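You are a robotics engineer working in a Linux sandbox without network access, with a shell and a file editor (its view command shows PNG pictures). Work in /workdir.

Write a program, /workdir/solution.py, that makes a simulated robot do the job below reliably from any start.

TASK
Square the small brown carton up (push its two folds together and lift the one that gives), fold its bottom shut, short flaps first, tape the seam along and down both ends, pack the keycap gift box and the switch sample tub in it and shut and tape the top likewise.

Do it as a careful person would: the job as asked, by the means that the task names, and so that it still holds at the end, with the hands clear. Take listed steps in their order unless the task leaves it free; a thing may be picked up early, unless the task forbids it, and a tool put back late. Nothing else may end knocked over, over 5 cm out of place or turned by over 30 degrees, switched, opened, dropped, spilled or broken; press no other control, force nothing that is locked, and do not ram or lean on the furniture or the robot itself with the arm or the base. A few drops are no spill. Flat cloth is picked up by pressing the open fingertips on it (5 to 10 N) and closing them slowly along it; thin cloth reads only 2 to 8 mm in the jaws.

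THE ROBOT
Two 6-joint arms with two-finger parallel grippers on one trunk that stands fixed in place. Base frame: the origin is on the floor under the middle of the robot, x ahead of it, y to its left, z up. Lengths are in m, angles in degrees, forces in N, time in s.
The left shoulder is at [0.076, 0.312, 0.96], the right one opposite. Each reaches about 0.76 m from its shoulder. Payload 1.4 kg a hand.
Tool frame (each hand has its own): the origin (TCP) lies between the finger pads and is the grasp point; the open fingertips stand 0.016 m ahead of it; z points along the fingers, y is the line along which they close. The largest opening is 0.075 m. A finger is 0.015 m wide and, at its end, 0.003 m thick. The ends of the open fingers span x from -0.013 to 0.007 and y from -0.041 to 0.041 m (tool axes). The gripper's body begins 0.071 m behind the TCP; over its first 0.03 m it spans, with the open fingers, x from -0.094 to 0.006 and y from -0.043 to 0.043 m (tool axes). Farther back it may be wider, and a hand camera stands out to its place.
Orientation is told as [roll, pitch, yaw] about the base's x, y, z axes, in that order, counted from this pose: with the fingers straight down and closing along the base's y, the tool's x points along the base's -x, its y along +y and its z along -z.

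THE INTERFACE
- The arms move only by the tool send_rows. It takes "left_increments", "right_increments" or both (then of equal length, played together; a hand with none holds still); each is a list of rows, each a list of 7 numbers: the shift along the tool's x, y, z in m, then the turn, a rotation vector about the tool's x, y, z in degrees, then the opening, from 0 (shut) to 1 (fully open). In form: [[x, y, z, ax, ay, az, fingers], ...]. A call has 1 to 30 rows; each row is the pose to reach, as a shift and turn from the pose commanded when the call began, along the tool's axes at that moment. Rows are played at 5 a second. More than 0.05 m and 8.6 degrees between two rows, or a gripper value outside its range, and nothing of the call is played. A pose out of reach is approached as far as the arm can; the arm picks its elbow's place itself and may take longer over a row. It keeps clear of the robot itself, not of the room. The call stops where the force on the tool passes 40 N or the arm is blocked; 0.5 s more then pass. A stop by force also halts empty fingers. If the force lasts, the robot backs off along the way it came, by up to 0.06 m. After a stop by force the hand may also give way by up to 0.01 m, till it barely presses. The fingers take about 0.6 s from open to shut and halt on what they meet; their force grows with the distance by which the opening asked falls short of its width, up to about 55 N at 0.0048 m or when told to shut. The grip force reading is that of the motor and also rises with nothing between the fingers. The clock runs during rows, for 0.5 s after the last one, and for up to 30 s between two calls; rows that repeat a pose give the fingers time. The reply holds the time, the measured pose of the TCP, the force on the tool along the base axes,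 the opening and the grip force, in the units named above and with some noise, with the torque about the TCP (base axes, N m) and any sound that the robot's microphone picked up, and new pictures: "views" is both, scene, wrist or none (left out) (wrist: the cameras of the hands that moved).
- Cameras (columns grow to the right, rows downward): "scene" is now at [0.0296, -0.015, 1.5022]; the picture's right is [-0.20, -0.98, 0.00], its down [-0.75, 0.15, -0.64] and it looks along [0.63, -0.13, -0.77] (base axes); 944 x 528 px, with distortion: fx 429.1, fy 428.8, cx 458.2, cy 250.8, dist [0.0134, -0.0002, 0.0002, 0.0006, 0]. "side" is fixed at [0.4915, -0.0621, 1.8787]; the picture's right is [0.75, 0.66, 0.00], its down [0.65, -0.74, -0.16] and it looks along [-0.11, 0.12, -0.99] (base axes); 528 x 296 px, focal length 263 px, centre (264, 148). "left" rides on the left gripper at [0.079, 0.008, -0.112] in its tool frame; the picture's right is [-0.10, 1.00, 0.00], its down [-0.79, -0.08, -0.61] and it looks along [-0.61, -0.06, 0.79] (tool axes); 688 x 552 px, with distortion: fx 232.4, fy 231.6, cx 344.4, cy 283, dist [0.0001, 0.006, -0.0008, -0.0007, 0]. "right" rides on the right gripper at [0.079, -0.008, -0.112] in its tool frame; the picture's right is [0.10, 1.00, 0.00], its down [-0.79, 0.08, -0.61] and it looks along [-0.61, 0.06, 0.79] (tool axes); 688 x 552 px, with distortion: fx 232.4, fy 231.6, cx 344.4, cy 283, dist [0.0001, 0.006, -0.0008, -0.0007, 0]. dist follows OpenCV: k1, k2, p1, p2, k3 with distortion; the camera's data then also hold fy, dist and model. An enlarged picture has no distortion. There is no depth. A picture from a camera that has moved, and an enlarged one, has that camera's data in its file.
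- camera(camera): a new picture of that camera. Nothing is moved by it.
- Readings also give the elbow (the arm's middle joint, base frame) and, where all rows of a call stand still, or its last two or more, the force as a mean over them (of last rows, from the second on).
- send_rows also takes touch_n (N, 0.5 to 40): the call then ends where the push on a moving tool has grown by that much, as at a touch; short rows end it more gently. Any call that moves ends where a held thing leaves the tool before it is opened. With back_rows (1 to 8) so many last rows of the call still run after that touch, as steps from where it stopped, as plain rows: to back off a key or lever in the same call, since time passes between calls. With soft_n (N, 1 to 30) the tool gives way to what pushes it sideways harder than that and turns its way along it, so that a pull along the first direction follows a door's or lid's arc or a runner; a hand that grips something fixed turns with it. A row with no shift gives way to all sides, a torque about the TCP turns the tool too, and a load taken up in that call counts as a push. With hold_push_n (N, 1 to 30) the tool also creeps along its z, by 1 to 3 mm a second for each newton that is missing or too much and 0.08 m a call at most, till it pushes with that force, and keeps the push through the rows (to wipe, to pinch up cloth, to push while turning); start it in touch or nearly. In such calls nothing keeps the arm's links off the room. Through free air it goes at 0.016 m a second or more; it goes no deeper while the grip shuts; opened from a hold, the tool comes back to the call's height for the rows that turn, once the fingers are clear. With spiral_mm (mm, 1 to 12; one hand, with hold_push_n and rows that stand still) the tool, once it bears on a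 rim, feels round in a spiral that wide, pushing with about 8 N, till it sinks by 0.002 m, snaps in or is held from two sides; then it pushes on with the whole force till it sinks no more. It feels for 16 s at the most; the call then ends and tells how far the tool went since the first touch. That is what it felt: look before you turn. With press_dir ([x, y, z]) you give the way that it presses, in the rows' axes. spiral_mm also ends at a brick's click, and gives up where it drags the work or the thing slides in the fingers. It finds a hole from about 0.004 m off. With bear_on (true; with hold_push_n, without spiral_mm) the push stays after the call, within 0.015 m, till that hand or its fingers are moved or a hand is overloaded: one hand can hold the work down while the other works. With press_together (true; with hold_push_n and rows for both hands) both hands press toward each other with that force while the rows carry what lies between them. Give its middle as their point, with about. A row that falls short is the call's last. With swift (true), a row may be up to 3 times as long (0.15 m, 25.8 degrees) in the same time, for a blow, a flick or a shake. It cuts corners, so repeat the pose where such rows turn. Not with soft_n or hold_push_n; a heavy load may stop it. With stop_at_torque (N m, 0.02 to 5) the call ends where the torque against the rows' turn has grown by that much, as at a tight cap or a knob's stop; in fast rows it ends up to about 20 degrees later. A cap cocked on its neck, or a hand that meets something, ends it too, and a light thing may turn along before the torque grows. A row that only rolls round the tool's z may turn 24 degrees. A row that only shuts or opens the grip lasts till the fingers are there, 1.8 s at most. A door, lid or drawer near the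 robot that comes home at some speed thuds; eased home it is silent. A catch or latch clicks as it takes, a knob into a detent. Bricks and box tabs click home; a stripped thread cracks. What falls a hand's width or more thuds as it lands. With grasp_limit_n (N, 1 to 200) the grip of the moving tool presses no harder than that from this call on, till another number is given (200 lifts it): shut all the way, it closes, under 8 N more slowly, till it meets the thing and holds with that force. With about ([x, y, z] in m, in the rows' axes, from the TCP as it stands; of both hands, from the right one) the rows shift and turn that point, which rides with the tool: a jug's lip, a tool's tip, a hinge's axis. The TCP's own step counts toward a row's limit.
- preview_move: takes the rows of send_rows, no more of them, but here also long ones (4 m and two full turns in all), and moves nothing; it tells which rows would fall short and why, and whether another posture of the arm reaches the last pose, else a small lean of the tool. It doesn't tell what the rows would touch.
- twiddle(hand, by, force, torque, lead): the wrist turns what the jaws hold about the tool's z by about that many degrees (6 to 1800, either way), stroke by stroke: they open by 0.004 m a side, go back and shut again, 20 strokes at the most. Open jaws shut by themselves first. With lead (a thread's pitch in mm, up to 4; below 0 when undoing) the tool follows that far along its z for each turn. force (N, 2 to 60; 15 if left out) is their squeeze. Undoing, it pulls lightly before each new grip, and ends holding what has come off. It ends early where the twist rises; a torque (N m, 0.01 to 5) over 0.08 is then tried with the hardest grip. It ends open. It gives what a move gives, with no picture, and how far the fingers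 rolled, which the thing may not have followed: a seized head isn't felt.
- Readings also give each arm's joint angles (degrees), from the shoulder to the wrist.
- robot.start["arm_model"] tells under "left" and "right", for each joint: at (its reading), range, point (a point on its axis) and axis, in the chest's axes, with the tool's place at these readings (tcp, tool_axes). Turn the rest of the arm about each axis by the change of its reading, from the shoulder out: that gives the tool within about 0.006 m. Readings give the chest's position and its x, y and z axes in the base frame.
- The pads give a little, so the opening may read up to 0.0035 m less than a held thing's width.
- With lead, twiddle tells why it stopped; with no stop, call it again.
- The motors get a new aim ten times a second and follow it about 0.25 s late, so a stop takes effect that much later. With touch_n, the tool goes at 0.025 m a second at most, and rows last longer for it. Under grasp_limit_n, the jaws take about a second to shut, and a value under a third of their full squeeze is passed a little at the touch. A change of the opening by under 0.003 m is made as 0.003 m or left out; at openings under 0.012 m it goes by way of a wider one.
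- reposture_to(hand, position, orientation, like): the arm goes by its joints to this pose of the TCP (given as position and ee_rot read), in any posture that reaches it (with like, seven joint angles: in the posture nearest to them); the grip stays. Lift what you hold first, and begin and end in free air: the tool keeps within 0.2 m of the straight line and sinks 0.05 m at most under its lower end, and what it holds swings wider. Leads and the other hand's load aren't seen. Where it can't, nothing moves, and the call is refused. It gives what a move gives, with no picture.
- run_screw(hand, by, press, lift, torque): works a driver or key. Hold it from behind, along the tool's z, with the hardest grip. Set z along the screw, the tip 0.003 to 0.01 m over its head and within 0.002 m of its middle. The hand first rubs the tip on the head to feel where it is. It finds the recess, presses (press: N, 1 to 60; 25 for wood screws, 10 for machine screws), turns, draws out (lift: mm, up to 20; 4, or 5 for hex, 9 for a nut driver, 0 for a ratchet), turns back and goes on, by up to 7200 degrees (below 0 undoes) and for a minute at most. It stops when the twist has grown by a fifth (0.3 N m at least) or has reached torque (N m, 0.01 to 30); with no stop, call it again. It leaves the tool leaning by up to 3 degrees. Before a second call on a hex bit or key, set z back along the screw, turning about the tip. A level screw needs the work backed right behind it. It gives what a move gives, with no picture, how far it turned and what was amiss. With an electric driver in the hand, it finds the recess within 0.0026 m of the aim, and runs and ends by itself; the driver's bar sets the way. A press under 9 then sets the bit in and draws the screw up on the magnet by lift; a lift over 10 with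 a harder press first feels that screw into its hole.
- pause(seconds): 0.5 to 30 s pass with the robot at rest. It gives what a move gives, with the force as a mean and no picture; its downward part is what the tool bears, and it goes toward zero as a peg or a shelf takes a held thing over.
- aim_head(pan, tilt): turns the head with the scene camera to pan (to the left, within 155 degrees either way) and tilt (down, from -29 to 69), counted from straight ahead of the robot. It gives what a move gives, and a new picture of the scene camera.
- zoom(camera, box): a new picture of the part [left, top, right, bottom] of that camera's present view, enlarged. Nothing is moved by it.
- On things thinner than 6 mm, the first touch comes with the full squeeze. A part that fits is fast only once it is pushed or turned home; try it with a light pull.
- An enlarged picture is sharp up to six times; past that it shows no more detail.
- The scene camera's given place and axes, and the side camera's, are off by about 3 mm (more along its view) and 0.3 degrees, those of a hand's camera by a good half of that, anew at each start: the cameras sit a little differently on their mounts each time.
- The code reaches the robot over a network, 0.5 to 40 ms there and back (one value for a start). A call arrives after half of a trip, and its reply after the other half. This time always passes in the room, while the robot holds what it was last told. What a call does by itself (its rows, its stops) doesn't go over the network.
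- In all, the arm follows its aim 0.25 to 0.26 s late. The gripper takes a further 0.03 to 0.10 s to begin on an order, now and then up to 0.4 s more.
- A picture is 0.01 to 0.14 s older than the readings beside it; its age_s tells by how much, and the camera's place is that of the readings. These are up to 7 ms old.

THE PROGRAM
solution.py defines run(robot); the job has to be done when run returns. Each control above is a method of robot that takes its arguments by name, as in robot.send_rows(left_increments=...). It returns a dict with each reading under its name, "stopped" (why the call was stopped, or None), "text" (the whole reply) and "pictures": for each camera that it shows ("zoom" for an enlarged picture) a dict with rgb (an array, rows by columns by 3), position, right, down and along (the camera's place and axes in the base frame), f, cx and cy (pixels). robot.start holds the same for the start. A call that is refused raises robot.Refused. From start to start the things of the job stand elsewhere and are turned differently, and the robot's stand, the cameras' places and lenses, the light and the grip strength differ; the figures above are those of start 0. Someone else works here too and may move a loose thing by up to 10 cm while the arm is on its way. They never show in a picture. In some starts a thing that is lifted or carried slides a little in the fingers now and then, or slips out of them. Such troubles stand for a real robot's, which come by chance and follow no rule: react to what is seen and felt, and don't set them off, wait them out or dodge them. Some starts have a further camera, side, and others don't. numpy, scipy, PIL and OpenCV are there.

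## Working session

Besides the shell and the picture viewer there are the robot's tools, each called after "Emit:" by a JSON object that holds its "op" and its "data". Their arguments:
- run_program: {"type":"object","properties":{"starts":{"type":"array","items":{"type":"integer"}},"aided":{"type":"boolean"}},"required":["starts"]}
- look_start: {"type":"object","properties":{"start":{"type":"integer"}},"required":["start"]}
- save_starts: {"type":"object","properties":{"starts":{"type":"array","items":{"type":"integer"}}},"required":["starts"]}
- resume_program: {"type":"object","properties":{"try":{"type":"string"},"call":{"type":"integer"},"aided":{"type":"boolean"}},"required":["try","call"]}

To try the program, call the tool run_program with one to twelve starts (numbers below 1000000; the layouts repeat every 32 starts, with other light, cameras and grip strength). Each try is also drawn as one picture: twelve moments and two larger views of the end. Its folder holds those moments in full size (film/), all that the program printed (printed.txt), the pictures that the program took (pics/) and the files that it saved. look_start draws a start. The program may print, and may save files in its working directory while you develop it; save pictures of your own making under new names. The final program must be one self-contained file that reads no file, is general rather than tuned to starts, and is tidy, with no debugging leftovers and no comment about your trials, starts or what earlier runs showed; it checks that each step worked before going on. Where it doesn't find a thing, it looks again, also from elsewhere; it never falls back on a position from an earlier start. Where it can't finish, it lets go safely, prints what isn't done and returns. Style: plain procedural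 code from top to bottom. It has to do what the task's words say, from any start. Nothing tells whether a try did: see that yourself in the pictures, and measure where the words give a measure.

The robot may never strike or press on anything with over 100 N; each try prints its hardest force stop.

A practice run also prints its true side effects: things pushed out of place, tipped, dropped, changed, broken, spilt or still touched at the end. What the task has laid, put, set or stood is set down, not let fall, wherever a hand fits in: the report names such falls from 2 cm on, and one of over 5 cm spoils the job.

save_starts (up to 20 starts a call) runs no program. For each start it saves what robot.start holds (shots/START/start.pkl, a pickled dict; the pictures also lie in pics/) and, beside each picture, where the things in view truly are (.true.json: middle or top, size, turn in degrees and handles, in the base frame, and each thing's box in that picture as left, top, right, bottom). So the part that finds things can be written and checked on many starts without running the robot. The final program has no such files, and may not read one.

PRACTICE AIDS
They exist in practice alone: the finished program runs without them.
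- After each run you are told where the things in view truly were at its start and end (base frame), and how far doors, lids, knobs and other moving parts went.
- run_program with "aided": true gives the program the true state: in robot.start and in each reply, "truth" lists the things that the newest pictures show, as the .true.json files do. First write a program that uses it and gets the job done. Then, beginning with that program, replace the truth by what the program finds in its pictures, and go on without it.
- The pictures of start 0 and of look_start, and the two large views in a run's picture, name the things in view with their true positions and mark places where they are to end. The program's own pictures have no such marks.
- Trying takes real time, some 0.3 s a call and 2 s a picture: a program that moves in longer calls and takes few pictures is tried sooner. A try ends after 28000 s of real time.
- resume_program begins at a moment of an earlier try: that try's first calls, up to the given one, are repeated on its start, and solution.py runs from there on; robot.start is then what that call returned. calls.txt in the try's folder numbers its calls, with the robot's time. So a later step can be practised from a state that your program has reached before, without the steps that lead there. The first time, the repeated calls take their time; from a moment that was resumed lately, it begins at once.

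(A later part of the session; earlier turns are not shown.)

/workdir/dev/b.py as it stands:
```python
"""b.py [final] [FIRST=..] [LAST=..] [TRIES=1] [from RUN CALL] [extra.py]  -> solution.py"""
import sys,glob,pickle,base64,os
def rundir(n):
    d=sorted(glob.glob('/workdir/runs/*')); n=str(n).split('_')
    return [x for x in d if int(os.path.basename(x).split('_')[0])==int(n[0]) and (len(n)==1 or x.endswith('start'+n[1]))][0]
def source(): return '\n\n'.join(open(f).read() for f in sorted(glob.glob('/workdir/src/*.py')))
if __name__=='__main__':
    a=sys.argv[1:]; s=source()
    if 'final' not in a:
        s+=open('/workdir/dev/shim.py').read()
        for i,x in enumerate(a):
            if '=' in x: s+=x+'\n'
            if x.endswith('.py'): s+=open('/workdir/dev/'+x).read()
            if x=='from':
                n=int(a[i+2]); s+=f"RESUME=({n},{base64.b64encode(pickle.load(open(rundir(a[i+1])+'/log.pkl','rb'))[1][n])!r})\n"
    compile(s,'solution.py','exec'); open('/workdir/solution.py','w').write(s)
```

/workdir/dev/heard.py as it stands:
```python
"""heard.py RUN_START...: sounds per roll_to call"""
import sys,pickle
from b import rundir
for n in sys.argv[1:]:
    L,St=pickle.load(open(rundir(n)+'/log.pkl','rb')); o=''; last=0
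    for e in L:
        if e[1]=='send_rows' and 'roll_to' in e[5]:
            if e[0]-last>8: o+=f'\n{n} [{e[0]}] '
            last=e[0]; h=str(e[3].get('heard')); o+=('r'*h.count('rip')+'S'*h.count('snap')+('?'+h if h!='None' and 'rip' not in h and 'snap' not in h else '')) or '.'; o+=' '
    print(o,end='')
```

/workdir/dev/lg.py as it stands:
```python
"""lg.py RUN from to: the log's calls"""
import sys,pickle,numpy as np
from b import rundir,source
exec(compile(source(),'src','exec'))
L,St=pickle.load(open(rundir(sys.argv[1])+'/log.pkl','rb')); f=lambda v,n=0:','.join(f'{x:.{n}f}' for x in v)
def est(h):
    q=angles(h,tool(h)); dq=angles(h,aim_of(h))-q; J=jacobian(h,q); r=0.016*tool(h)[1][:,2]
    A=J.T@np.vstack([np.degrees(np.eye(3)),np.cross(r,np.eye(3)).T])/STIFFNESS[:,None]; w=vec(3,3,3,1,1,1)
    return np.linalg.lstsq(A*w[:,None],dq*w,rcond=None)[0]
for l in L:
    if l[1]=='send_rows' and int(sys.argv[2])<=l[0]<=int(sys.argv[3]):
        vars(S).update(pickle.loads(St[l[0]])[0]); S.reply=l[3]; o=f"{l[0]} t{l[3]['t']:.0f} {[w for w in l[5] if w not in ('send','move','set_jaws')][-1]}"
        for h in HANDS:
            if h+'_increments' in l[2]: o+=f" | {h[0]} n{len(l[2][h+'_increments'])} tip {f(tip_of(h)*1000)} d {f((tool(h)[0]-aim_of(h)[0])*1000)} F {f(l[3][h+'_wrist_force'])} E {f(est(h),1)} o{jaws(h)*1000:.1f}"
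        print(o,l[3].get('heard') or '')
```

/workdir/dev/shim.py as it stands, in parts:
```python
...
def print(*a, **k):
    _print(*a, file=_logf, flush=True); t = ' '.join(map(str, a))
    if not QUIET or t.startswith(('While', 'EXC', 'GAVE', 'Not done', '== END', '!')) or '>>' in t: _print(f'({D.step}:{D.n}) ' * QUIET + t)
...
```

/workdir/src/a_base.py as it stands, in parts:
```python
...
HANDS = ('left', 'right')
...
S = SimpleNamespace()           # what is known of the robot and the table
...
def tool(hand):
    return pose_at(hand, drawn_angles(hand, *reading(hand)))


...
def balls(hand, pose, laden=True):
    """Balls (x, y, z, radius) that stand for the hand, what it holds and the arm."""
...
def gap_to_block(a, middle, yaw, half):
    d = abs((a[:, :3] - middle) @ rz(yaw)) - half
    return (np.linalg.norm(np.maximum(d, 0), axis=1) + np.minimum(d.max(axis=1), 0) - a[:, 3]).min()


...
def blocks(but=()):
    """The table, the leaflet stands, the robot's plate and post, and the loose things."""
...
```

Emit:
{"op": "run_program", "data": {"starts": [4,8,10,11,13,15,16,17], "aided": true}}

```text
start 4: the program ran to its end; ended at 1123 s after 537 calls; force stops 0; side effects: none; picture: runs/087_start4/film.png
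truly, at the start (base frame, m): small brown carton middle [0.505, -0.025, 0.742], turned -90.0 degrees; keycap gift box middle [0.535, 0.191, 0.758], turned -68.0 degrees; small brown carton inside top [0.46, -0.025, 0.818], turned -90.0 degrees; switch sample tub middle [0.437, 0.147, 0.761], turned -105.0 degrees; folded green t-shirt middle [0.486, 0.564, 0.77], turned -89.0 degrees; folded green t-shirt middle [0.483, 0.555, 0.75], turned -91.0 degrees; small brown carton back bottom flap middle [0.416, -0.175, 0.751], turned to 0.0 degrees (shut 90.0, open 0.0); small brown carton front bottom flap middle [0.416, -0.025, 0.742], turned to 0.0 degrees (shut 90.0, open 0.0); small brown carton left bottom flap middle [0.42, 0.01, 0.748], turned to 0.0 degrees (shut 90.0, open 0.0); small brown carton back wall middle [0.505, -0.175, 0.751], turned to 178.0 degrees (shut 90.0, open 0.0); small brown carton left wall middle [0.505, 0.01, 0.748], turned to 2.0 degrees (shut 90.0, open 0.0); small brown carton back top flap middle [0.594, -0.175, 0.751], turned to 0.0 degrees (shut 90.0, open 0.0); small brown carton front top flap middle [0.594, -0.025, 0.742], turned to 0.0 degrees (shut 90.0, open 0.0); small brown carton left top flap middle [0.59, 0.01, 0.748], turned to 0.0 degrees (shut 90.0, open 0.0)
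truly, at the end (base frame, m): small brown carton middle [0.49, -0.052, 0.792], turned -37.0 degrees; keycap gift box middle [0.47, -0.079, 0.765], turned -35.0 degrees; small brown carton inside top [0.444, -0.113, 0.748], turned -37.0 degrees; switch sample tub middle [0.434, -0.137, 0.765], turned -156.0 degrees; small brown carton back wall middle [0.403, -0.179, 0.792], turned to 92.5 degrees (shut 90.0, open 0.0); small brown carton back top flap middle [0.426, -0.148, 0.843], turned to 90.3 degrees (shut 90.0, open 0.0); folded green t-shirt middle [0.486, 0.564, 0.77], turned -89.0 degrees; folded green t-shirt middle [0.483, 0.555, 0.75], turned -91.0 degrees; teal tape gun middle [0.539, -0.439, 0.769], turned 10.0 degrees; small brown carton right top flap middle [0.504, -0.161, 0.838], turned to 92.4 degrees (shut 90.0, open 0.0); small brown carton left top flap middle [0.388, -0.07, 0.838], turned to 91.1 degrees (shut 90.0, open 0.0); small brown carton right wall middle [0.536, -0.183, 0.792], turned to 87.5 degrees (shut 90.0, open 0.0); small brown carton back bottom flap middle [0.426, -0.148, 0.742], turned to 90.0 degrees (shut 90.0, open 0.0); small brown carton front top flap middle [0.467, -0.083, 0.843], turned to 90.3 degrees (shut 90.0, open 0.0); small brown carton left wall middle [0.357, -0.048, 0.792], turned to 87.5 degrees (shut 90.0, open 0.0)
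truly, parts that move: small brown carton back bottom flap turns from 90 (shut) to 0 (open) degrees: 0 at the start, -11.7 to 90.4 on the way, 90 at the end; small brown carton front bottom flap turns from 90 (shut) to 0 (open) degrees: 0 at the start, -1.5 to 90.4 on the way, 90 at the end; small brown carton left bottom flap turns from 90 (shut) to 0 (open) degrees: 0 at the start, -1.8 to 154.4 on the way, 89.7 at the end; small brown carton back wall turns from 90 (shut) to 0 (open) degrees: 178 at the start, 45 to 178 on the way, 92.5 at the end; small brown carton left wall turns from 90 (shut) to 0 (open) degrees: 2 at the start, 2 to 135 on the way, 87.5 at the end; small brown carton back top flap turns from 90 (shut) to 0 (open) degrees: 0 at the start, -6.1 to 90.4 on the way, 90.3 at the end; small brown carton front top flap turns from 90 (shut) to 0 (open) degrees: 0 at the start, -8.3 to 90.4 on the way, 90.3 at the end; small brown carton left top flap turns from 90 (shut) to 0 (open) degrees: 0 at the start, -0.7 to 151.1 on the way, 91.1 at the end
(2:86) While squaring the carton up: the fold did not give.
(2:104) While squaring the carton up: the fold did not give.
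(12:426) ! in carton gift box [ 43.  -0. -27.] y2 n426 tub [-25.  -8. -27.] y61 n426 Kbf=90 fbf=90 lbf=90 rbf=90 ltf=91 rtf=93 Kw=93 lw=87 rw=87
(16:537) == END [537] t1123

start 8: the program ran to its end; ended at 1000 s after 487 calls; force stops 0; side effects: none; picture: runs/087_start8/film.png
truly, at the start (base frame, m): small brown carton middle [0.505, -0.125, 0.742], turned -90.0 degrees; keycap gift box middle [0.595, 0.153, 0.758], turned 46.0 degrees; small brown carton inside top [0.46, -0.125, 0.818], turned -90.0 degrees; switch sample tub middle [0.469, 0.149, 0.761], turned -117.0 degrees; folded green t-shirt middle [0.486, 0.464, 0.77], turned -89.0 degrees; folded green t-shirt middle [0.483, 0.455, 0.75], turned -91.0 degrees; small brown carton right bottom flap middle [0.42, -0.31, 0.744], turned to -0.0 degrees (shut 90.0, open 0.0); small brown carton back bottom flap middle [0.416, -0.275, 0.751], turned to 0.0 degrees (shut 90.0, open 0.0); teal tape gun middle [0.544, -0.541, 0.769], turned 10.0 degrees; small brown carton back wall middle [0.505, -0.275, 0.751], turned to 178.0 degrees (shut 90.0, open 0.0)
truly, at the end (base frame, m): small brown carton middle [0.504, -0.049, 0.792], turned -38.0 degrees; keycap gift box middle [0.483, -0.076, 0.765], turned -39.0 degrees; small brown carton inside top [0.456, -0.11, 0.748], turned -38.0 degrees; switch sample tub middle [0.442, -0.131, 0.765], turned -171.0 degrees; folded green t-shirt middle [0.486, 0.464, 0.77], turned -89.0 degrees; folded green t-shirt middle [0.483, 0.455, 0.75], turned -91.0 degrees; small brown carton back wall middle [0.414, -0.174, 0.792], turned to 92.5 degrees (shut 90.0, open 0.0); small brown carton back top flap middle [0.437, -0.144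, 0.843], turned to 90.3 degrees (shut 90.0, open 0.0); teal tape gun middle [0.538, -0.543, 0.769], turned 10.0 degrees; small brown carton right top flap middle [0.516, -0.158, 0.838], turned to 92.4 degrees (shut 90.0, open 0.0); small brown carton right wall middle [0.547, -0.181, 0.792], turned to 87.5 degrees (shut 90.0, open 0.0); small brown carton left top flap middle [0.402, -0.065, 0.839], turned to 90.9 degrees (shut 90.0, open 0.0); small brown carton back bottom flap middle [0.437, -0.144, 0.742], turned to 90.0 degrees (shut 90.0, open 0.0); small brown carton front top flap middle [0.48, -0.079, 0.843], turned to 90.3 degrees (shut 90.0, open 0.0); small brown carton left wall middle [0.371, -0.043, 0.792], turned to 87.5 degrees (shut 90.0, open 0.0)
truly, parts that move: small brown carton right bottom flap turns from 90 (shut) to 0 (open) degrees: -0 at the start, -0.7 to 152.2 on the way, 89.7 at the end; small brown carton back bottom flap turns from 90 (shut) to 0 (open) degrees: 0 at the start, -9.2 to 90.4 on the way, 90 at the end; small brown carton back wall turns from 90 (shut) to 0 (open) degrees: 178 at the start, 45 to 178 on the way, 92.5 at the end; small brown carton left bottom flap turns from 90 (shut) to 0 (open) degrees: 0 at the start, -1.1 to 154.1 on the way, 89.7 at the end; small brown carton front bottom flap turns from 90 (shut) to 0 (open) degrees: 0 at the start, -0.8 to 90.4 on the way, 90 at the end; small brown carton left wall turns from 90 (shut) to 0 (open) degrees: 2 at the start, 2 to 135 on the way, 87.5 at the end; small brown carton left top flap turns from 90 (shut) to 0 (open) degrees: 0 at the start, 0 to 150.4 on the way, 90.9 at the end; small brown carton front top flap turns from 90 (shut) to 0 (open) degrees: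 0 at the start, -11.5 to 90.4 on the way, 90.3 at the end
(12:375) ! in carton gift box [ 43.   0. -27.] y0 n375 tub [-26.  -2. -27.] y48 n375 Kbf=90 fbf=90 lbf=90 rbf=90 ltf=91 rtf=93 Kw=92 lw=88 rw=88
(16:487) == END [487] t1000

start 10: the program ran to its end; ended at 982 s after 477 calls; force stops 0; side effects: none; picture: runs/087_start10/film.png
truly, at the start (base frame, m): small brown carton middle [0.446, -0.005, 0.742], turned -85.0 degrees; keycap gift box middle [0.473, 0.261, 0.758], turned 171.0 degrees; small brown carton inside top [0.402, -0.009, 0.818], turned -85.0 degrees; switch sample tub middle [0.609, 0.171, 0.761], turned 23.0 degrees; small brown carton front bottom flap middle [0.358, -0.013, 0.742], turned to 0.0 degrees (shut 90.0, open 0.0); small brown carton back bottom flap middle [0.371, -0.163, 0.751], turned to 0.0 degrees (shut 90.0, open 0.0); small brown carton left bottom flap middle [0.359, 0.022, 0.748], turned to 0.0 degrees (shut 90.0, open 0.0); small brown carton back wall middle [0.46, -0.155, 0.751], turned to 178.0 degrees (shut 90.0, open 0.0); small brown carton left wall middle [0.443, 0.03, 0.748], turned to 2.0 degrees (shut 90.0, open 0.0); small brown carton front top flap middle [0.535, 0.002, 0.742], turned to 0.0 degrees (shut 90.0, open 0.0); small brown carton left top flap middle [0.528, 0.037, 0.748], turned to 0.0 degrees (shut 90.0, open 0.0); small brown carton back top flap middle [0.548, -0.147, 0.751], turned to 0.0 degrees (shut 90.0, open 0.0); folded green t-shirt middle [0.486, 0.614, 0.77], turned -89.0 degrees; folded green t-shirt middle [0.483, 0.605, 0.75], turned -91.0 degrees
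truly, at the end (base frame, m): small brown carton middle [0.489, -0.046, 0.792], turned -38.0 degrees; keycap gift box middle [0.472, -0.074, 0.765], turned 145.0 degrees; small brown carton inside top [0.442, -0.106, 0.748], turned -38.0 degrees; switch sample tub middle [0.431, -0.129, 0.765], turned -88.0 degrees; small brown carton back wall middle [0.4, -0.171, 0.792], turned to 92.6 degrees (shut 90.0, open 0.0); small brown carton back top flap middle [0.423, -0.141, 0.843], turned to 90.3 degrees (shut 90.0, open 0.0); folded green t-shirt middle [0.486, 0.614, 0.77], turned -89.0 degrees; folded green t-shirt middle [0.483, 0.605, 0.75], turned -91.0 degrees; teal tape gun middle [0.554, -0.422, 0.769], turned 8.0 degrees; small brown carton right top flap middle [0.501, -0.155, 0.839], turned to 90.5 degrees (shut 90.0, open 0.0); small brown carton right wall middle [0.532, -0.177, 0.792], turned to 87.4 degrees (shut 90.0, open 0.0); small brown carton left top flap middle [0.387, -0.062, 0.837], turned to 92.8 degrees (shut 90.0, open 0.0); small brown carton back bottom flap middle [0.423, -0.141, 0.742], turned to 90.0 degrees (shut 90.0, open 0.0); small brown carton front top flap middle [0.466, -0.076, 0.843], turned to 90.4 degrees (shut 90.0, open 0.0); small brown carton left wall middle [0.356, -0.039, 0.792], turned to 87.4 degrees (shut 90.0, open 0.0)
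truly, parts that move: small brown carton front bottom flap turns from 90 (shut) to 0 (open) degrees: 0 at the start, -4.1 to 90.4 on the way, 90 at the end; small brown carton back bottom flap turns from 90 (shut) to 0 (open) degrees: 0 at the start, -19.6 to 90.3 on the way, 90 at the end; small brown carton left bottom flap turns from 90 (shut) to 0 (open) degrees: 0 at the start, -0.1 to 154.5 on the way, 89.7 at the end; small brown carton back wall turns from 90 (shut) to 0 (open) degrees: 178 at the start, 45 to 178 on the way, 92.6 at the end; small brown carton left wall turns from 90 (shut) to 0 (open) degrees: 2 at the start, 2 to 135 on the way, 87.4 at the end; small brown carton front top flap turns from 90 (shut) to 0 (open) degrees: 0 at the start, -8.4 to 90.4 on the way, 90.4 at the end; small brown carton left top flap turns from 90 (shut) to 0 (open) degrees: 0 at the start, 0 to 154.7 on the way, 92.8 at the end; small brown carton back top flap turns from 90 (shut) to 0 (open) degrees: 0 at the start, -4 to 90.3 on the way, 90.3 at the end
(12:365) ! in carton gift box [ 45.  -4. -27.] y3 n365 tub [-24.  -6. -27.] y-51 n365 Kbf=90 fbf=90 lbf=90 rbf=90 ltf=93 rtf=90 Kw=93 lw=87 rw=87
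(16:477) == END [477] t982

start 11: the program ran to its end; ended at 1028 s after 491 calls; force stops 0; side effects: none; picture: runs/087_start11/film.png
truly, at the start (base frame, m): keycap gift box middle [0.583, 0.149, 0.758], turned -166.0 degrees; small brown carton inside top [0.46, -0.036, 0.818], turned -97.0 degrees; switch sample tub middle [0.447, 0.144, 0.761], turned -8.0 degrees; small brown carton back bottom flap middle [0.398, -0.179, 0.751], turned to 0.0 degrees (shut 90.0, open 0.0); small brown carton left bottom flap middle [0.425, 0.004, 0.748], turned to 0.0 degrees (shut 90.0, open 0.0); small brown carton front bottom flap middle [0.417, -0.03, 0.742], turned to 0.0 degrees (shut 90.0, open 0.0); small brown carton back wall middle [0.486, -0.19, 0.751], turned to 178.0 degrees (shut 90.0, open 0.0); small brown carton left wall middle [0.509, -0.007, 0.748], turned to 2.0 degrees (shut 90.0, open 0.0); small brown carton back top flap middle [0.574, -0.201, 0.751], turned to 0.0 degrees (shut 90.0, open 0.0); small brown carton left top flap middle [0.593, -0.017, 0.748], turned to 0.0 degrees (shut 90.0, open 0.0); small brown carton front top flap middle [0.593, -0.053, 0.742], turned to 0.0 degrees (shut 90.0, open 0.0); folded green t-shirt middle [0.486, 0.564, 0.77], turned -89.0 degrees; folded green t-shirt middle [0.483, 0.555, 0.75], turned -91.0 degrees
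truly, at the end (base frame, m): small brown carton middle [0.493, -0.049, 0.792], turned -38.0 degrees; keycap gift box middle [0.475, -0.078, 0.765], turned 142.0 degrees; small brown carton inside top [0.445, -0.11, 0.748], turned -38.0 degrees; switch sample tub middle [0.433, -0.132, 0.765], turned -61.0 degrees; folded green t-shirt middle [0.486, 0.564, 0.77], turned -89.0 degrees; small brown carton back wall middle [0.403, -0.174, 0.792], turned to 92.5 degrees (shut 90.0, open 0.0); small brown carton back top flap middle [0.427, -0.144, 0.843], turned to 90.3 degrees (shut 90.0, open 0.0); folded green t-shirt middle [0.483, 0.555, 0.75], turned -91.0 degrees; small brown carton right top flap middle [0.505, -0.159, 0.838], turned to 91.8 degrees (shut 90.0, open 0.0); teal tape gun middle [0.567, -0.455, 0.769], turned 2.0 degrees; small brown carton right wall middle [0.536, -0.181, 0.792], turned to 87.5 degrees (shut 90.0, open 0.0); small brown carton left top flap middle [0.391, -0.065, 0.837], turned to 93.1 degrees (shut 90.0, open 0.0); small brown carton back bottom flap middle [0.427, -0.144, 0.742], turned to 90.0 degrees (shut 90.0, open 0.0); small brown carton front top flap middle [0.469, -0.08, 0.843], turned to 90.4 degrees (shut 90.0, open 0.0); small brown carton left wall middle [0.36, -0.043, 0.792], turned to 87.5 degrees (shut 90.0, open 0.0)
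truly, parts that move: small brown carton back bottom flap turns from 90 (shut) to 0 (open) degrees: 0 at the start, -11.7 to 90.4 on the way, 90 at the end; small brown carton left bottom flap turns from 90 (shut) to 0 (open) degrees: 0 at the start, -1.2 to 154.2 on the way, 89.7 at the end; small brown carton front bottom flap turns from 90 (shut) to 0 (open) degrees: 0 at the start, -2.2 to 90.4 on the way, 90 at the end; small brown carton back wall turns from 90 (shut) to 0 (open) degrees: 178 at the start, 45 to 178 on the way, 92.5 at the end; small brown carton left wall turns from 90 (shut) to 0 (open) degrees: 2 at the start, 2 to 135 on the way, 87.5 at the end; small brown carton back top flap turns from 90 (shut) to 0 (open) degrees: 0 at the start, -4.4 to 90.4 on the way, 90.3 at the end; small brown carton left top flap turns from 90 (shut) to 0 (open) degrees: 0 at the start, -1.3 to 154.2 on the way, 93.1 at the end; small brown carton front top flap turns from 90 (shut) to 0 (open) degrees: 0 at the start, -8.9 to 90.4 on the way, 90.4 at the end
(12:380) ! in carton gift box [ 43.  -3. -27.] y1 n380 tub [-25.  -5. -27.] y-22 n380 Kbf=90 fbf=90 lbf=90 rbf=90 ltf=93 rtf=92 Kw=92 lw=88 rw=88
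(16:491) == END [491] t1028

start 13: the program ran to its end; ended at 1014 s after 494 calls; force stops 0; side effects: none; picture: runs/087_start13/film.png
truly, at the start (base frame, m): small brown carton middle [0.442, -0.211, 0.742], turned -94.0 degrees; keycap gift box middle [0.478, 0.118, 0.758], turned 12.0 degrees; small brown carton inside top [0.397, -0.208, 0.818], turned -94.0 degrees; switch sample tub middle [0.404, 0.019, 0.761], turned -163.0 degrees; folded green t-shirt middle [0.436, 0.415, 0.77], turned -89.0 degrees; small brown carton back bottom flap middle [0.342, -0.354, 0.751], turned to 0.0 degrees (shut 90.0, open 0.0); small brown carton front bottom flap middle [0.353, -0.205, 0.742], turned to 0.0 degrees (shut 90.0, open 0.0); small brown carton left bottom flap middle [0.36, -0.17, 0.748], turned to 0.0 degrees (shut 90.0, open 0.0); folded green t-shirt middle [0.433, 0.405, 0.75], turned -91.0 degrees; small brown carton back wall middle [0.43, -0.361, 0.751], turned to 178.0 degrees (shut 90.0, open 0.0); small brown carton left wall middle [0.444, -0.176, 0.748], turned to 2.0 degrees (shut 90.0, open 0.0); small brown carton back top flap middle [0.519, -0.368, 0.751], turned to 0.0 degrees (shut 90.0, open 0.0); small brown carton front top flap middle [0.53, -0.218, 0.742], turned to 0.0 degrees (shut 90.0, open 0.0); small brown carton left top flap middle [0.529, -0.183, 0.748], turned to 0.0 degrees (shut 90.0, open 0.0)
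truly, at the end (base frame, m): small brown carton middle [0.494, -0.08, 0.792], turned -45.0 degrees; keycap gift box middle [0.473, -0.105, 0.765], turned -46.0 degrees; small brown carton inside top [0.439, -0.134, 0.748], turned -45.0 degrees; switch sample tub middle [0.43, -0.157, 0.765], turned 152.0 degrees; folded green t-shirt middle [0.436, 0.415, 0.77], turned -89.0 degrees; folded green t-shirt middle [0.433, 0.405, 0.75], turned -91.0 degrees; teal tape gun middle [0.503, -0.631, 0.769], turned 11.0 degrees
truly, parts that move: small brown carton back bottom flap turns from 90 (shut) to 0 (open) degrees: 0 at the start, -11.6 to 90.4 on the way, 90 at the end; small brown carton front bottom flap turns from 90 (shut) to 0 (open) degrees: 0 at the start, -3.2 to 90.4 on the way, 90 at the end; small brown carton left bottom flap turns from 90 (shut) to 0 (open) degrees: 0 at the start, -0.6 to 153.1 on the way, 89.7 at the end; small brown carton back wall turns from 90 (shut) to 0 (open) degrees: 178 at the start, 45 to 178 on the way, 92.6 at the end; small brown carton left wall turns from 90 (shut) to 0 (open) degrees: 2 at the start, 2 to 135 on the way, 87.4 at the end; small brown carton back top flap turns from 90 (shut) to 0 (open) degrees: 0 at the start, -3.2 to 90.4 on the way, 90.3 at the end; small brown carton front top flap turns from 90 (shut) to 0 (open) degrees: 0 at the start, -9.5 to 90.4 on the way, 90.4 at the end; small brown carton left top flap turns from 90 (shut) to 0 (open) degrees: 0 at the start, 0 to 153.1 on the way, 92.4 at the end
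(12:380) ! in carton gift box [ 44.  -2. -27.] y-1 n380 tub [-23.  -9. -27.] y17 n380 Kbf=90 fbf=90 lbf=90 rbf=90 ltf=93 rtf=92 Kw=93 lw=87 rw=87
(16:494) == END [494] t1014

start 15: the program ran to its end; ended at 343 s after 169 calls; force stops 0; side effects: none; picture: runs/087_start15/film.png
truly, at the start (base frame, m): small brown carton middle [0.528, -0.202, 0.742], turned -98.0 degrees; keycap gift box middle [0.555, 0.028, 0.758], turned 103.0 degrees; small brown carton inside top [0.484, -0.196, 0.818], turned -98.0 degrees; switch sample tub middle [0.497, 0.143, 0.761], turned -79.0 degrees; small brown carton back bottom flap middle [0.42, -0.338, 0.751], turned to 0.0 degrees (shut 90.0, open 0.0); small brown carton front bottom flap middle [0.44, -0.19, 0.742], turned to 0.0 degrees (shut 90.0, open 0.0); small brown carton left bottom flap middle [0.449, -0.156, 0.748], turned to 0.0 degrees (shut 90.0, open 0.0); folded green t-shirt middle [0.536, 0.414, 0.77], turned -89.0 degrees; folded green t-shirt middle [0.533, 0.405, 0.75], turned -91.0 degrees; small brown carton back wall middle [0.508, -0.35, 0.751], turned to 178.0 degrees (shut 90.0, open 0.0); small brown carton left wall middle [0.533, -0.167, 0.748], turned to 2.0 degrees (shut 90.0, open 0.0); small brown carton back top flap middle [0.596, -0.363, 0.751], turned to 0.0 degrees (shut 90.0, open 0.0); small brown carton left top flap middle [0.617, -0.179, 0.748], turned to 0.0 degrees (shut 90.0, open 0.0); small brown carton front top flap middle [0.616, -0.214, 0.742], turned to 0.0 degrees (shut 90.0, open 0.0)
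truly, at the end (base frame, m): small brown carton middle [0.435, 0.008, 0.881], turned -64.0 degrees; keycap gift box middle [0.457, 0.192, 0.758], turned -177.0 degrees; small brown carton inside top [0.506, 0.035, 0.926], turned -64.0 degrees; switch sample tub middle [0.552, 0.264, 0.761], turned -18.0 degrees; small brown carton left bottom flap middle [0.463, 0.122, 0.982], turned to 0.0 degrees (shut 90.0, open 0.0); small brown carton left wall middle [0.459, 0.134, 0.898], turned to 84.4 degrees (shut 90.0, open 0.0); folded green t-shirt middle [0.536, 0.414, 0.77], turned -89.0 degrees; folded green t-shirt middle [0.533, 0.405, 0.75], turned -91.0 degrees; small brown carton left top flap middle [0.455, 0.146, 0.814], turned to 0.4 degrees (shut 90.0, open 0.0)
truly, parts that move: small brown carton back bottom flap turns from 90 (shut) to 0 (open) degrees: 0 at the start, -9.1 to 0 on the way, -1.3 at the end; small brown carton front bottom flap turns from 90 (shut) to 0 (open) degrees: 0 at the start, -3.4 to 0 on the way, -1.1 at the end; small brown carton left bottom flap turns from 90 (shut) to 0 (open) degrees: 0 at the start, 0 to 0 on the way, 0 at the end; small brown carton back wall turns from 90 (shut) to 0 (open) degrees: 178 at the start, 45 to 178 on the way, 95.6 at the end; small brown carton left wall turns from 90 (shut) to 0 (open) degrees: 2 at the start, 2 to 135 on the way, 84.4 at the end; small brown carton back top flap turns from 90 (shut) to 0 (open) degrees: 0 at the start, 0 to 0 on the way, 0 at the end; small brown carton left top flap turns from 90 (shut) to 0 (open) degrees: 0 at the start, 0 to 0.5 on the way, 0.4 at the end; small brown carton front top flap turns from 90 (shut) to 0 (open) degrees: 0 at the start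, 0 to 2.7 on the way, 1.2 at the end
(3:128) While standing the carton bottom up: the left hand cannot reach.
(4:140) While folding the bottom's short flaps: the left hand has no hold of the flap.
(4:154) While folding the bottom's short flaps: the left hand has no hold of the flap.
(4:165) While folding the bottom's short flaps: the carton is not to be seen.
(4:169) GAVE UP

start 16: the program ran to its end; ended at 1063 s after 510 calls; force stops 0; side effects: none; picture: runs/087_start16/film.png
truly, at the start (base frame, m): small brown carton middle [0.381, -0.238, 0.742], turned -84.0 degrees; keycap gift box middle [0.4, -0.067, 0.758], turned 170.0 degrees; small brown carton inside top [0.337, -0.242, 0.818], turned -84.0 degrees; switch sample tub middle [0.543, -0.009, 0.761], turned -24.0 degrees; folded green t-shirt middle [0.386, 0.414, 0.77], turned -89.0 degrees; folded green t-shirt middle [0.383, 0.405, 0.75], turned -91.0 degrees; small brown carton back bottom flap middle [0.307, -0.396, 0.751], turned to 0.0 degrees (shut 90.0, open 0.0); small brown carton back wall middle [0.396, -0.387, 0.751], turned to 178.0 degrees (shut 90.0, open 0.0); small brown carton back top flap middle [0.484, -0.378, 0.751], turned to 0.0 degrees (shut 90.0, open 0.0); small brown carton front bottom flap middle [0.293, -0.246, 0.742], turned to 0.0 degrees (shut 90.0, open 0.0); small brown carton left bottom flap middle [0.293, -0.211, 0.748], turned to 0.0 degrees (shut 90.0, open 0.0); small brown carton left wall middle [0.378, -0.203, 0.748], turned to 2.0 degrees (shut 90.0, open 0.0); teal tape gun middle [0.462, -0.605, 0.769], turned -3.0 degrees; small brown carton front top flap middle [0.47, -0.229, 0.742], turned to 0.0 degrees (shut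 90.0, open 0.0); small brown carton left top flap middle [0.462, -0.195, 0.748], turned to 0.0 degrees (shut 90.0, open 0.0); mould leaflet middle [0.671, 0.26, 0.873], turned 90.0 degrees
truly, at the end (base frame, m): small brown carton middle [0.475, -0.112, 0.792], turned -52.0 degrees; keycap gift box middle [0.45, -0.135, 0.765], turned 129.0 degrees; small brown carton inside top [0.414, -0.159, 0.748], turned -52.0 degrees; switch sample tub middle [0.399, -0.182, 0.765], turned -75.0 degrees; folded green t-shirt middle [0.386, 0.414, 0.77], turned -89.0 degrees; folded green t-shirt middle [0.383, 0.405, 0.75], turned -91.0 degrees; teal tape gun middle [0.404, -0.543, 0.769], turned 28.0 degrees; small brown carton back top flap middle [0.388, -0.188, 0.843], turned to 90.4 degrees (shut 90.0, open 0.0); small brown carton back wall middle [0.358, -0.212, 0.792], turned to 92.5 degrees (shut 90.0, open 0.0); small brown carton right top flap middle [0.461, -0.221, 0.837], turned to 92.8 degrees (shut 90.0, open 0.0); small brown carton right wall middle [0.486, -0.25, 0.792], turned to 87.5 degrees (shut 90.0, open 0.0); small brown carton front top flap middle [0.445, -0.135, 0.843], turned to 90.4 degrees (shut 90.0, open 0.0); small brown carton back bottom flap middle [0.388, -0.188, 0.742], turned to 90.0 degrees (shut 90.0, open 0.0); small brown carton left top flap middle [0.372, -0.103, 0.838], turned to 92.2 degrees (shut 90.0, open 0.0); small brown carton left wall middle [0.347, -0.074, 0.792], turned to 87.5 degrees (shut 90.0, open 0.0); small brown carton front bottom flap middle [0.445, -0.135, 0.742], turned to 90.0 degrees (shut 90.0, open 0.0)
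truly, parts that move: small brown carton back bottom flap turns from 90 (shut) to 0 (open) degrees: 0 at the start, -9.9 to 90.4 on the way, 90 at the end; small brown carton back wall turns from 90 (shut) to 0 (open) degrees: 178 at the start, 45 to 178 on the way, 92.5 at the end; small brown carton back top flap turns from 90 (shut) to 0 (open) degrees: 0 at the start, -4.3 to 90.4 on the way, 90.4 at the end; small brown carton front bottom flap turns from 90 (shut) to 0 (open) degrees: 0 at the start, -1.7 to 90.4 on the way, 90 at the end; small brown carton left bottom flap turns from 90 (shut) to 0 (open) degrees: 0 at the start, -0.7 to 153.9 on the way, 89.7 at the end; small brown carton left wall turns from 90 (shut) to 0 (open) degrees: 2 at the start, 2 to 135 on the way, 87.5 at the end; small brown carton front top flap turns from 90 (shut) to 0 (open) degrees: 0 at the start, -7.3 to 90.4 on the way, 90.4 at the end; small brown carton left top flap turns from 90 (shut) to 0 (open) degrees: 0 at the start, -0.9 to 152.9 on the way, 92.2 at the end
(12:373) ! in carton gift box [ 44.  -4. -27.] y1 n373 tub [-24.  -9. -27.] y-24 n373 Kbf=90 fbf=90 lbf=90 rbf=90 ltf=92 rtf=93 Kw=93 lw=87 rw=87
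(14:462) While shutting and taping the top: no tape was laid on the second end.
(14:464) [464] >> ['the left forearm leant on something, up to 12 N']
(14:492) While shutting and taping the top: a long flap did not fold.
(14:509) While shutting and taping the top: a long flap did not fold.
(14:510) GAVE UP

start 17: the program ran to its end; ended at 633 s after 323 calls; force stops 0; side effects: none; picture: runs/087_start17/film.png
truly, at the start (base frame, m): small brown carton middle [0.455, -0.125, 0.742], turned -90.0 degrees; keycap gift box middle [0.54, 0.149, 0.758], turned -149.0 degrees; small brown carton inside top [0.41, -0.125, 0.818], turned -90.0 degrees; switch sample tub middle [0.587, 0.027, 0.761], turned 156.0 degrees; folded green t-shirt middle [0.436, 0.464, 0.77], turned -89.0 degrees; folded green t-shirt middle [0.433, 0.455, 0.75], turned -91.0 degrees; small brown carton back bottom flap middle [0.366, -0.275, 0.751], turned to 0.0 degrees (shut 90.0, open 0.0); small brown carton front bottom flap middle [0.366, -0.125, 0.742], turned to 0.0 degrees (shut 90.0, open 0.0); small brown carton back wall middle [0.455, -0.275, 0.751], turned to 178.0 degrees (shut 90.0, open 0.0); small brown carton left bottom flap middle [0.37, -0.09, 0.748], turned to 0.0 degrees (shut 90.0, open 0.0); small brown carton left wall middle [0.455, -0.09, 0.748], turned to 2.0 degrees (shut 90.0, open 0.0); small brown carton back top flap middle [0.544, -0.275, 0.751], turned to 0.0 degrees (shut 90.0, open 0.0); small brown carton front top flap middle [0.544, -0.125, 0.742], turned to 0.0 degrees (shut 90.0, open 0.0); small brown carton left top flap middle [0.54, -0.09, 0.748], turned to 0.0 degrees (shut 90.0, open 0.0); green t-shirt middle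 [0.504, 0.8, 0.742], its own corners (two of the hem, then the upper outer ends) [[0.322, 0.665, 0.742], [0.322, 0.934, 0.745], [0.592, 1.009, 0.743], [0.592, 0.591, 0.743]], the middle of its top edge [0.665, 0.8, 0.742], 100% lying open; teal tape gun middle [0.494, -0.541, 0.769], turned 10.0 degrees
truly, at the end (base frame, m): small brown carton middle [0.393, -0.202, 0.866], turned -43.0 degrees; keycap gift box middle [0.353, 0.271, 0.758], turned -180.0 degrees; small brown carton inside top [0.446, -0.146, 0.911], turned -43.0 degrees; switch sample tub middle [0.474, 0.271, 0.761], turned 155.0 degrees; small brown carton front bottom flap middle [0.419, -0.174, 0.917], turned to 90.3 degrees (shut 90.0, open 0.0); folded green t-shirt middle [0.436, 0.464, 0.77], turned -89.0 degrees; folded green t-shirt middle [0.433, 0.455, 0.75], turned -91.0 degrees; small brown carton right bottom flap middle [0.502, -0.198, 0.912], turned to 91.2 degrees (shut 90.0, open 0.0); teal tape gun middle [0.453, -0.533, 0.769], turned 30.0 degrees; small brown carton front top flap middle [0.394, -0.201, 0.778], turned to 2.0 degrees (shut 90.0, open 0.0); small brown carton right wall middle [0.529, -0.225, 0.866], turned to 87.5 degrees (shut 90.0, open 0.0); small brown carton left bottom flap middle [0.393, -0.099, 0.912], turned to 92.1 degrees (shut 90.0, open 0.0); small brown carton back bottom flap middle [0.477, -0.122, 0.917], turned to 90.3 degrees (shut 90.0, open 0.0); small brown carton left wall middle [0.367, -0.072, 0.866], turned to 87.5 degrees (shut 90.0, open 0.0); small brown carton right top flap middle [0.529, -0.225, 0.782], turned to 0.0 degrees (shut 90.0, open 0.0); small brown carton back wall middle [0.503, -0.095, 0.866], turned to 92.5 degrees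 (shut 90.0, open 0.0)
truly, parts that move: small brown carton back bottom flap turns from 90 (shut) to 0 (open) degrees: 0 at the start, -11.9 to 90.4 on the way, 90.3 at the end; small brown carton front bottom flap turns from 90 (shut) to 0 (open) degrees: 0 at the start, -3.2 to 90.4 on the way, 90.3 at the end; small brown carton back wall turns from 90 (shut) to 0 (open) degrees: 178 at the start, 45 to 178 on the way, 92.5 at the end; small brown carton left bottom flap turns from 90 (shut) to 0 (open) degrees: 0 at the start, -0.6 to 152.7 on the way, 92.1 at the end; small brown carton left wall turns from 90 (shut) to 0 (open) degrees: 2 at the start, 2 to 135 on the way, 87.5 at the end; small brown carton back top flap turns from 90 (shut) to 0 (open) degrees: 0 at the start, -3.9 to 1.9 on the way, -0.6 at the end; small brown carton front top flap turns from 90 (shut) to 0 (open) degrees: 0 at the start, -0.2 to 5.9 on the way, 2 at the end; small brown carton left top flap turns from 90 (shut) to 0 (open) degrees: 0 at the start, 0 to 0 on the way, 0 at the end
(3:121) [121] >> ["left hand out of reach, approached as far as the arm can: row 1 (row 1: the arm can't take that pose from this posture; short by 0.0 m and 3.0 degrees)"]
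(3:121) While standing the carton bottom up: a move fell short (out of reach).
(7:265) [265] >> ["right hand out of reach, approached as far as the arm can: row 1 (row 1: the arm can't take that pose from this posture; short by 0.0 m and 3.0 degrees)"]
(7:265) While shutting and taping the bottom: a move fell short (out of reach).
(7:305) While shutting and taping the bottom: a long flap did not fold.
(7:322) While shutting and taping the bottom: a long flap did not fold.
(7:323) GAVE UP
```

```bash
cd /workdir/dev; python3 lg.py 87_17 119 121 | cut -c1-170; python3 lg.py 87_17 262 265 | cut -c1-170; python3 - <<'E'
import pickle,numpy as np
from b import rundir
L,St=pickle.load(open(rundir('87_17')+'/log.pkl','rb'))
for e in L:
    if e[1]=='send_rows' and e[0] in (119,120,121,264,265):
        h=[h for h in('left','right') if h+'_increments' in e[2]][0]
        print(e[0],h,e[3][h+'_joint angles'],len(e[2][h+'_increments']),np.round(e[2][h+'_increments'][0],3),e[3].get('heard'))
E
grep -n "carton" ../runs/087_start17/log.txt | sed -n '/\[27[0-9]\]/,$p' | cut -c1-170 | head -8; python3 heard.py 87_16 87_17 87_4 87_13
```

```text
119 t232 lower | l n1 tip 488,-0,944 d 3,-1,3 F -4,1,-2 E -0.3,0.3,-0.9 o3.1 
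120 t234 stand_up | l n5 tip 500,2,943 d 8,-1,3 F -5,1,-3 E -2.1,-0.3,-1.5 o3.1 
121 t236 release | l n1 tip 501,2,942 d 0,0,0 F 3,-1,1 E 0.0,0.0,0.0 o38.1 
262 t535 travel | r n13 tip 427,-579,836 d -7,-2,-8 F 0,-2,-2 E 0.7,1.1,3.4 o21.8 
263 t537 lay_gun_down | r n5 tip 429,-580,769 d -5,-2,-6 F 1,-0,-2 E 0.1,1.0,3.3 o21.8 
264 t538 lay_gun_down | r n6 tip 433,-580,759 d 7,-0,4 F -0,0,1 E -2.1,-0.6,-0.4 o21.8 
265 t540 release | r n1 tip 434,-581,759 d 0,0,0 F 1,-1,-1 E 0.0,0.0,0.0 o44.9 
119 left [27.4, 31.7, 0.0, 73.3, 42.9, 58.6, -42.1] 1 [-0.005  0.    -0.005  0.     0.     0.     0.   ] None
120 left [23.2, 52.5, 0.0, 38.0, 70.8, 48.0, -43.0] 5 [ 0.000e+00  3.000e-03  1.000e-03  2.710e+00  7.900e-02 -2.323e+00
  0.000e+00] None
121 left [23.1, 52.5, 0.0, 38.3, 70.5, 48.0, -43.3] 1 [ 0.   0.  -0.  -0.  -0.  -0.   0.5] None
264 right [-50.6, 47.5, 0.0, 93.1, 32.4, 67.3, 99.6] 6 [-0.003 -0.     0.003  0.051 -0.579  0.046  0.   ] None
265 right [-50.6, 47.5, 0.0, 93.2, 31.8, 67.1, 99.0] 1 [ 0.   0.  -0.  -0.  -0.   0.   0.6] None

87_16 [233] . . r r r . . r r r rr r r r . . . r r r . S . 
87_16 [431] . . rrS rS r . . r rr r rr rr r r . . . . r . . . . . . S r 
87_17 [233] . . . r r . . r r r rr r r r . . r . r r S . . 
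87_4 [276] . . . r . . . r r r rrr r r r . . . r r r . S . 
87_4 [482] . . r rS . . . r rr r rr rr r r . . . r r r rSS . . 
87_13 [237] . . . r . . . r rr r rr r r r . . . r r r . S . 
87_13 [436] . . r rS r . . r rr r rr rr r r . . . r r r rSS . . 
```

```bash
cd /workdir/dev; python3 lg.py 87_16 449 464 | cut -c1-130; grep "carton" ../runs/087_start16/log.txt | sed -n '/^\[4[0-9][0-9]\]/p' | cut -c1-140 | tail -14; python3 lg.py 87_13 455 463 | cut -c1-130
```

```text
449 t954 roll_to | r n3 tip 284,38,991 d -1,-1,-3 F -1,-5,-1 E 1.7,0.6,1.0 o21.7 
450 t955 roll_to | r n2 tip 286,34,987 d -1,0,-0 F -0,0,-1 E 2.9,0.5,0.0 o21.7 
451 t956 roll_to | r n2 tip 289,32,981 d -0,-2,3 F -1,1,3 E 3.1,1.4,-1.3 o21.7 
452 t957 roll_to | r n4 tip 297,15,970 d -0,-1,1 F 1,1,0 E 1.9,0.7,-0.3 o21.7 rip
453 t959 roll_to | r n6 tip 310,12,946 d 3,-10,9 F -2,1,9 E -0.3,3.0,-3.7 o21.7 
454 t960 roll_to | r n4 tip 318,14,930 d 3,-15,12 F -1,-0,10 E -0.6,4.3,-5.1 o22.0 
455 t961 roll_to | r n2 tip 319,12,922 d 4,-17,14 F -1,2,13 E -0.7,4.6,-6.4 o22.4 
456 t962 roll_to | r n2 tip 319,9,914 d 4,-19,16 F 1,2,14 E -1.3,5.2,-7.1 o22.7 
457 t964 roll_to | r n4 tip 337,-14,924 d 7,-25,21 F 2,3,12 E 0.0,7.2,-9.5 o23.1 
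458 t965 roll_to | r n4 tip 352,-29,939 d 10,-28,26 F -1,2,14 E 0.6,8.4,-10.5 o23.8 
459 t966 roll_to | r n4 tip 369,-41,954 d 14,-27,32 F -1,1,18 E -0.4,9.5,-10.9 o24.5 snap
460 t968 roll_to | r n8 tip 359,-12,962 d 21,-38,34 F 1,-3,22 E -1.5,12.7,-11.9 o26.2 rip
461 t972 tape_seam | r n12 tip 290,56,1034 d -3,-0,-10 F -0,-0,-6 E 0.5,-0.4,2.6 o21.7 rip, rip
462 t974 tape_seam | l n10 tip 421,-69,895 d -2,0,-1 F 6,-2,-1 E -0.1,0.7,0.7 o0.0 
464 t979 set_down | r n9 tip 288,54,1108 d -5,-3,-16 F -1,2,-3 E 3.7,1.3,3.5 o21.7 snap
[401] carton 419,-158 y39 n15 f18 v1.00 e.71 c.74 T 411,-155,792 y38 t90 Kbf=90 fbf=90 lbf=90 rbf=90 Ktf=16 ftf=17 ltf=92 rtf=93 Kw=93 lw=87
[404] carton 419,-158 y39 v.94 e.69 c.68 T 411,-155,792 y38 t90 Kbf=90 fbf=90 lbf=90 rbf=90 Ktf=16 ftf=17 ltf=92 rtf=93 Kw=93 lw=87 rw=87
[416] carton 418,-158 y39 f43 n39 v1.00 e.75 c.80 T 412,-157,792 y39 t90 Kbf=90 fbf=90 lbf=90 rbf=90 Ktf=41 ftf=42 ltf=92 rtf=93 Kw=93 lw=87
[420] carton 421,-160 y39 v.60 e.72 c.85 T 411,-155,792 y38 t90 Kbf=90 fbf=90 lbf=90 rbf=90 Ktf=90 ftf=90 ltf=92 rtf=93 Kw=93 lw=87 rw=87
[478] carton 419,-158 y39 n26 f63 v1.00 e.58 c.72 T 411,-156,792 y38 t90 Kbf=90 fbf=90 lbf=90 rbf=90 Ktf=90 ftf=90 ltf=92 rtf=93 Kw=93 lw=88
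[481] carton 418,-156 y39 v.88 e.58 c.66 T 411,-156,792 y38 t90 Kbf=90 fbf=90 lbf=90 rbf=90 Ktf=90 ftf=90 ltf=92 rtf=93 Kw=93 lw=88 rw=88
[492] carton 417,-156 y38 f62 n27 v1.00 e.57 c.72 T 412,-157,792 y38 t90 Kbf=90 fbf=90 lbf=90 rbf=90 Ktf=90 ftf=90 ltf=92 rtf=93 Kw=92 lw=88
[495] carton 418,-157 y38 n26 f63 v1.00 e.58 c.72 T 412,-157,792 y38 t90 Kbf=90 fbf=90 lbf=90 rbf=90 Ktf=90 ftf=90 ltf=92 rtf=93 Kw=92 lw=88
[498] carton 418,-157 y38 v.88 e.59 c.65 T 412,-157,792 y38 t90 Kbf=90 fbf=90 lbf=90 rbf=90 Ktf=90 ftf=90 ltf=92 rtf=93 Kw=92 lw=88 rw=88
455 t940 roll_to | r n2 tip 286,51,981 d -4,6,-7 F -2,4,-4 E 2.6,-1.5,2.0 o21.8 
456 t942 roll_to | r n4 tip 287,46,979 d -10,20,-7 F -5,5,-4 E 6.3,-4.4,1.4 o21.8 rip
457 t943 roll_to | r n4 tip 288,46,959 d -10,20,-6 F -5,2,-2 E 7.5,-3.9,1.0 o21.8 rip
458 t944 roll_to | r n4 tip 288,47,941 d -10,20,-6 F -5,4,-1 E 8.4,-3.6,0.5 o21.8 rip
459 t946 roll_to | r n4 tip 303,34,945 d -12,22,-7 F -6,6,-4 E 6.3,-4.7,1.1 o21.8 snap, rip, snap
460 t947 roll_to | r n4 tip 314,23,956 d -13,22,-6 F -6,5,-5 E 6.8,-4.8,1.2 o21.8 
461 t949 roll_to | r n7 tip 302,33,955 d -4,-2,-12 F 1,3,-3 E 1.6,-0.2,2.4 o21.8 
462 t951 tape_seam | r n9 tip 300,33,1063 d -4,-1,-12 F -0,2,-5 E 1.5,0.2,2.2 o21.8 
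463 t954 tape_seam | l n10 tip 437,-44,892 d 1,-0,-3 F 1,0,-1 E 0.1,1.4,1.4 o0.0 
```

```bash
cd /workdir/dev; cat > gap.py <<'E'
"""gap.py RUN_START...: least gap between the arms (true readings) during tape_seam's second half"""
import sys,pickle,numpy as np
from b import rundir,source
exec(compile(source(),'src','exec'))
for n in sys.argv[1:]:
    L,St=pickle.load(open(rundir(n)+'/log.pkl','rb')); best={}
    for l in L:
        if l[1]=='send_rows' and 'roll_to' in l[5]:
            d,step,_=pickle.loads(St[l[0]]); vars(S).update(d); S.reply=l[3]
            a,b=(balls(h,(*tool(h),S.opening[h])) for h in HANDS)
            G=np.linalg.norm(a[:,None,:3]-b[None,:,:3],axis=2)-a[:,None,3]-b[None,:,3]; i,j=np.unravel_index(G.argmin(),G.shape)
            fx=min((gap_to_block(b,*k),m) for m,k in enumerate(blocks(S.things)))
            if G.min()<best.get(step,(9,))[0]: best[step]=(round(G.min(),3),l[0],int(i),int(j),(a[i]*1000).round(),(b[j]*1000).round(),'fixed',round(fx[0],3),fx[1])
    for k,v in best.items(): print(n,k,*v)
E
python3 gap.py 87_16 87_13 82_3 81_2 81_14 87_4 82_6 | cut -c1-170
```

```text
87_16 7 0.028 248 4 24 [406. -61. 921.   2.] [365. -74. 927.  13.] fixed 0.096 6
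87_16 14 0.032 460 9 31 [440. -62. 885.   0.] [389. -81. 909.  27.] fixed 0.075 0
87_13 7 0.028 251 4 24 [431. -38. 922.   2.] [402. -69. 929.  13.] fixed 0.149 5
87_13 14 0.034 450 4 24 [436. -36. 847.   2.] [404. -72. 855.  13.] fixed 0.102 0
82_3 7 0.029 206 4 24 [407. -66. 920.   2.] [364. -76. 928.  13.] fixed 0.095 6
82_3 14 0.031 398 4 24 [420. -61. 845.   2.] [376. -73. 852.  13.] fixed 0.077 5
81_2 7 0.028 211 4 24 [413. -69. 921.   2.] [382. -99. 928.  13.] fixed 0.146 5
81_2 14 0.033 394 4 24 [422. -66. 846.   2.] [388. -98. 855.  13.] fixed 0.102 0
81_14 7 0.026 222 26 32 [ 255.  193. 1129.   55.] [ 226.  102. 1128.   15.] fixed 0.086 6
81_14 14 0.035 411 4 24 [424. -55. 846.   2.] [378. -73. 854.  13.] fixed 0.078 5
87_4 7 0.028 290 4 24 [414. -19. 921.   2.] [390. -55. 927.  13.] fixed 0.145 5
87_4 14 0.034 496 4 24 [426. -16. 847.   2.] [400. -56. 854.  13.] fixed 0.101 0
82_6 7 0.028 224 4 24 [451. -17. 920.   2.] [426. -52. 927.  13.] fixed 0.153 5
82_6 14 0.037 419 4 24 [460. -10. 845.   2.] [430. -50. 858.  13.] fixed 0.105 0
```

```bash
cd /workdir/runs/087_start16; ls film | head -20; grep -n "^45[0-9]\|^46[0-4]" calls.txt | head -3 | cut -c1-200
```

```text
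00_0s.png
01_49s.png
02_94s.png
03_123s.png
04_178s.png
05_254s.png
06_363s.png
07_500s.png
08_694s.png
09_817s.png
10_955s.png
11_1063s.png
450:450 955.1 s send_rows
451:451 956.0 s send_rows
452:452 957.4 s send_rows
```

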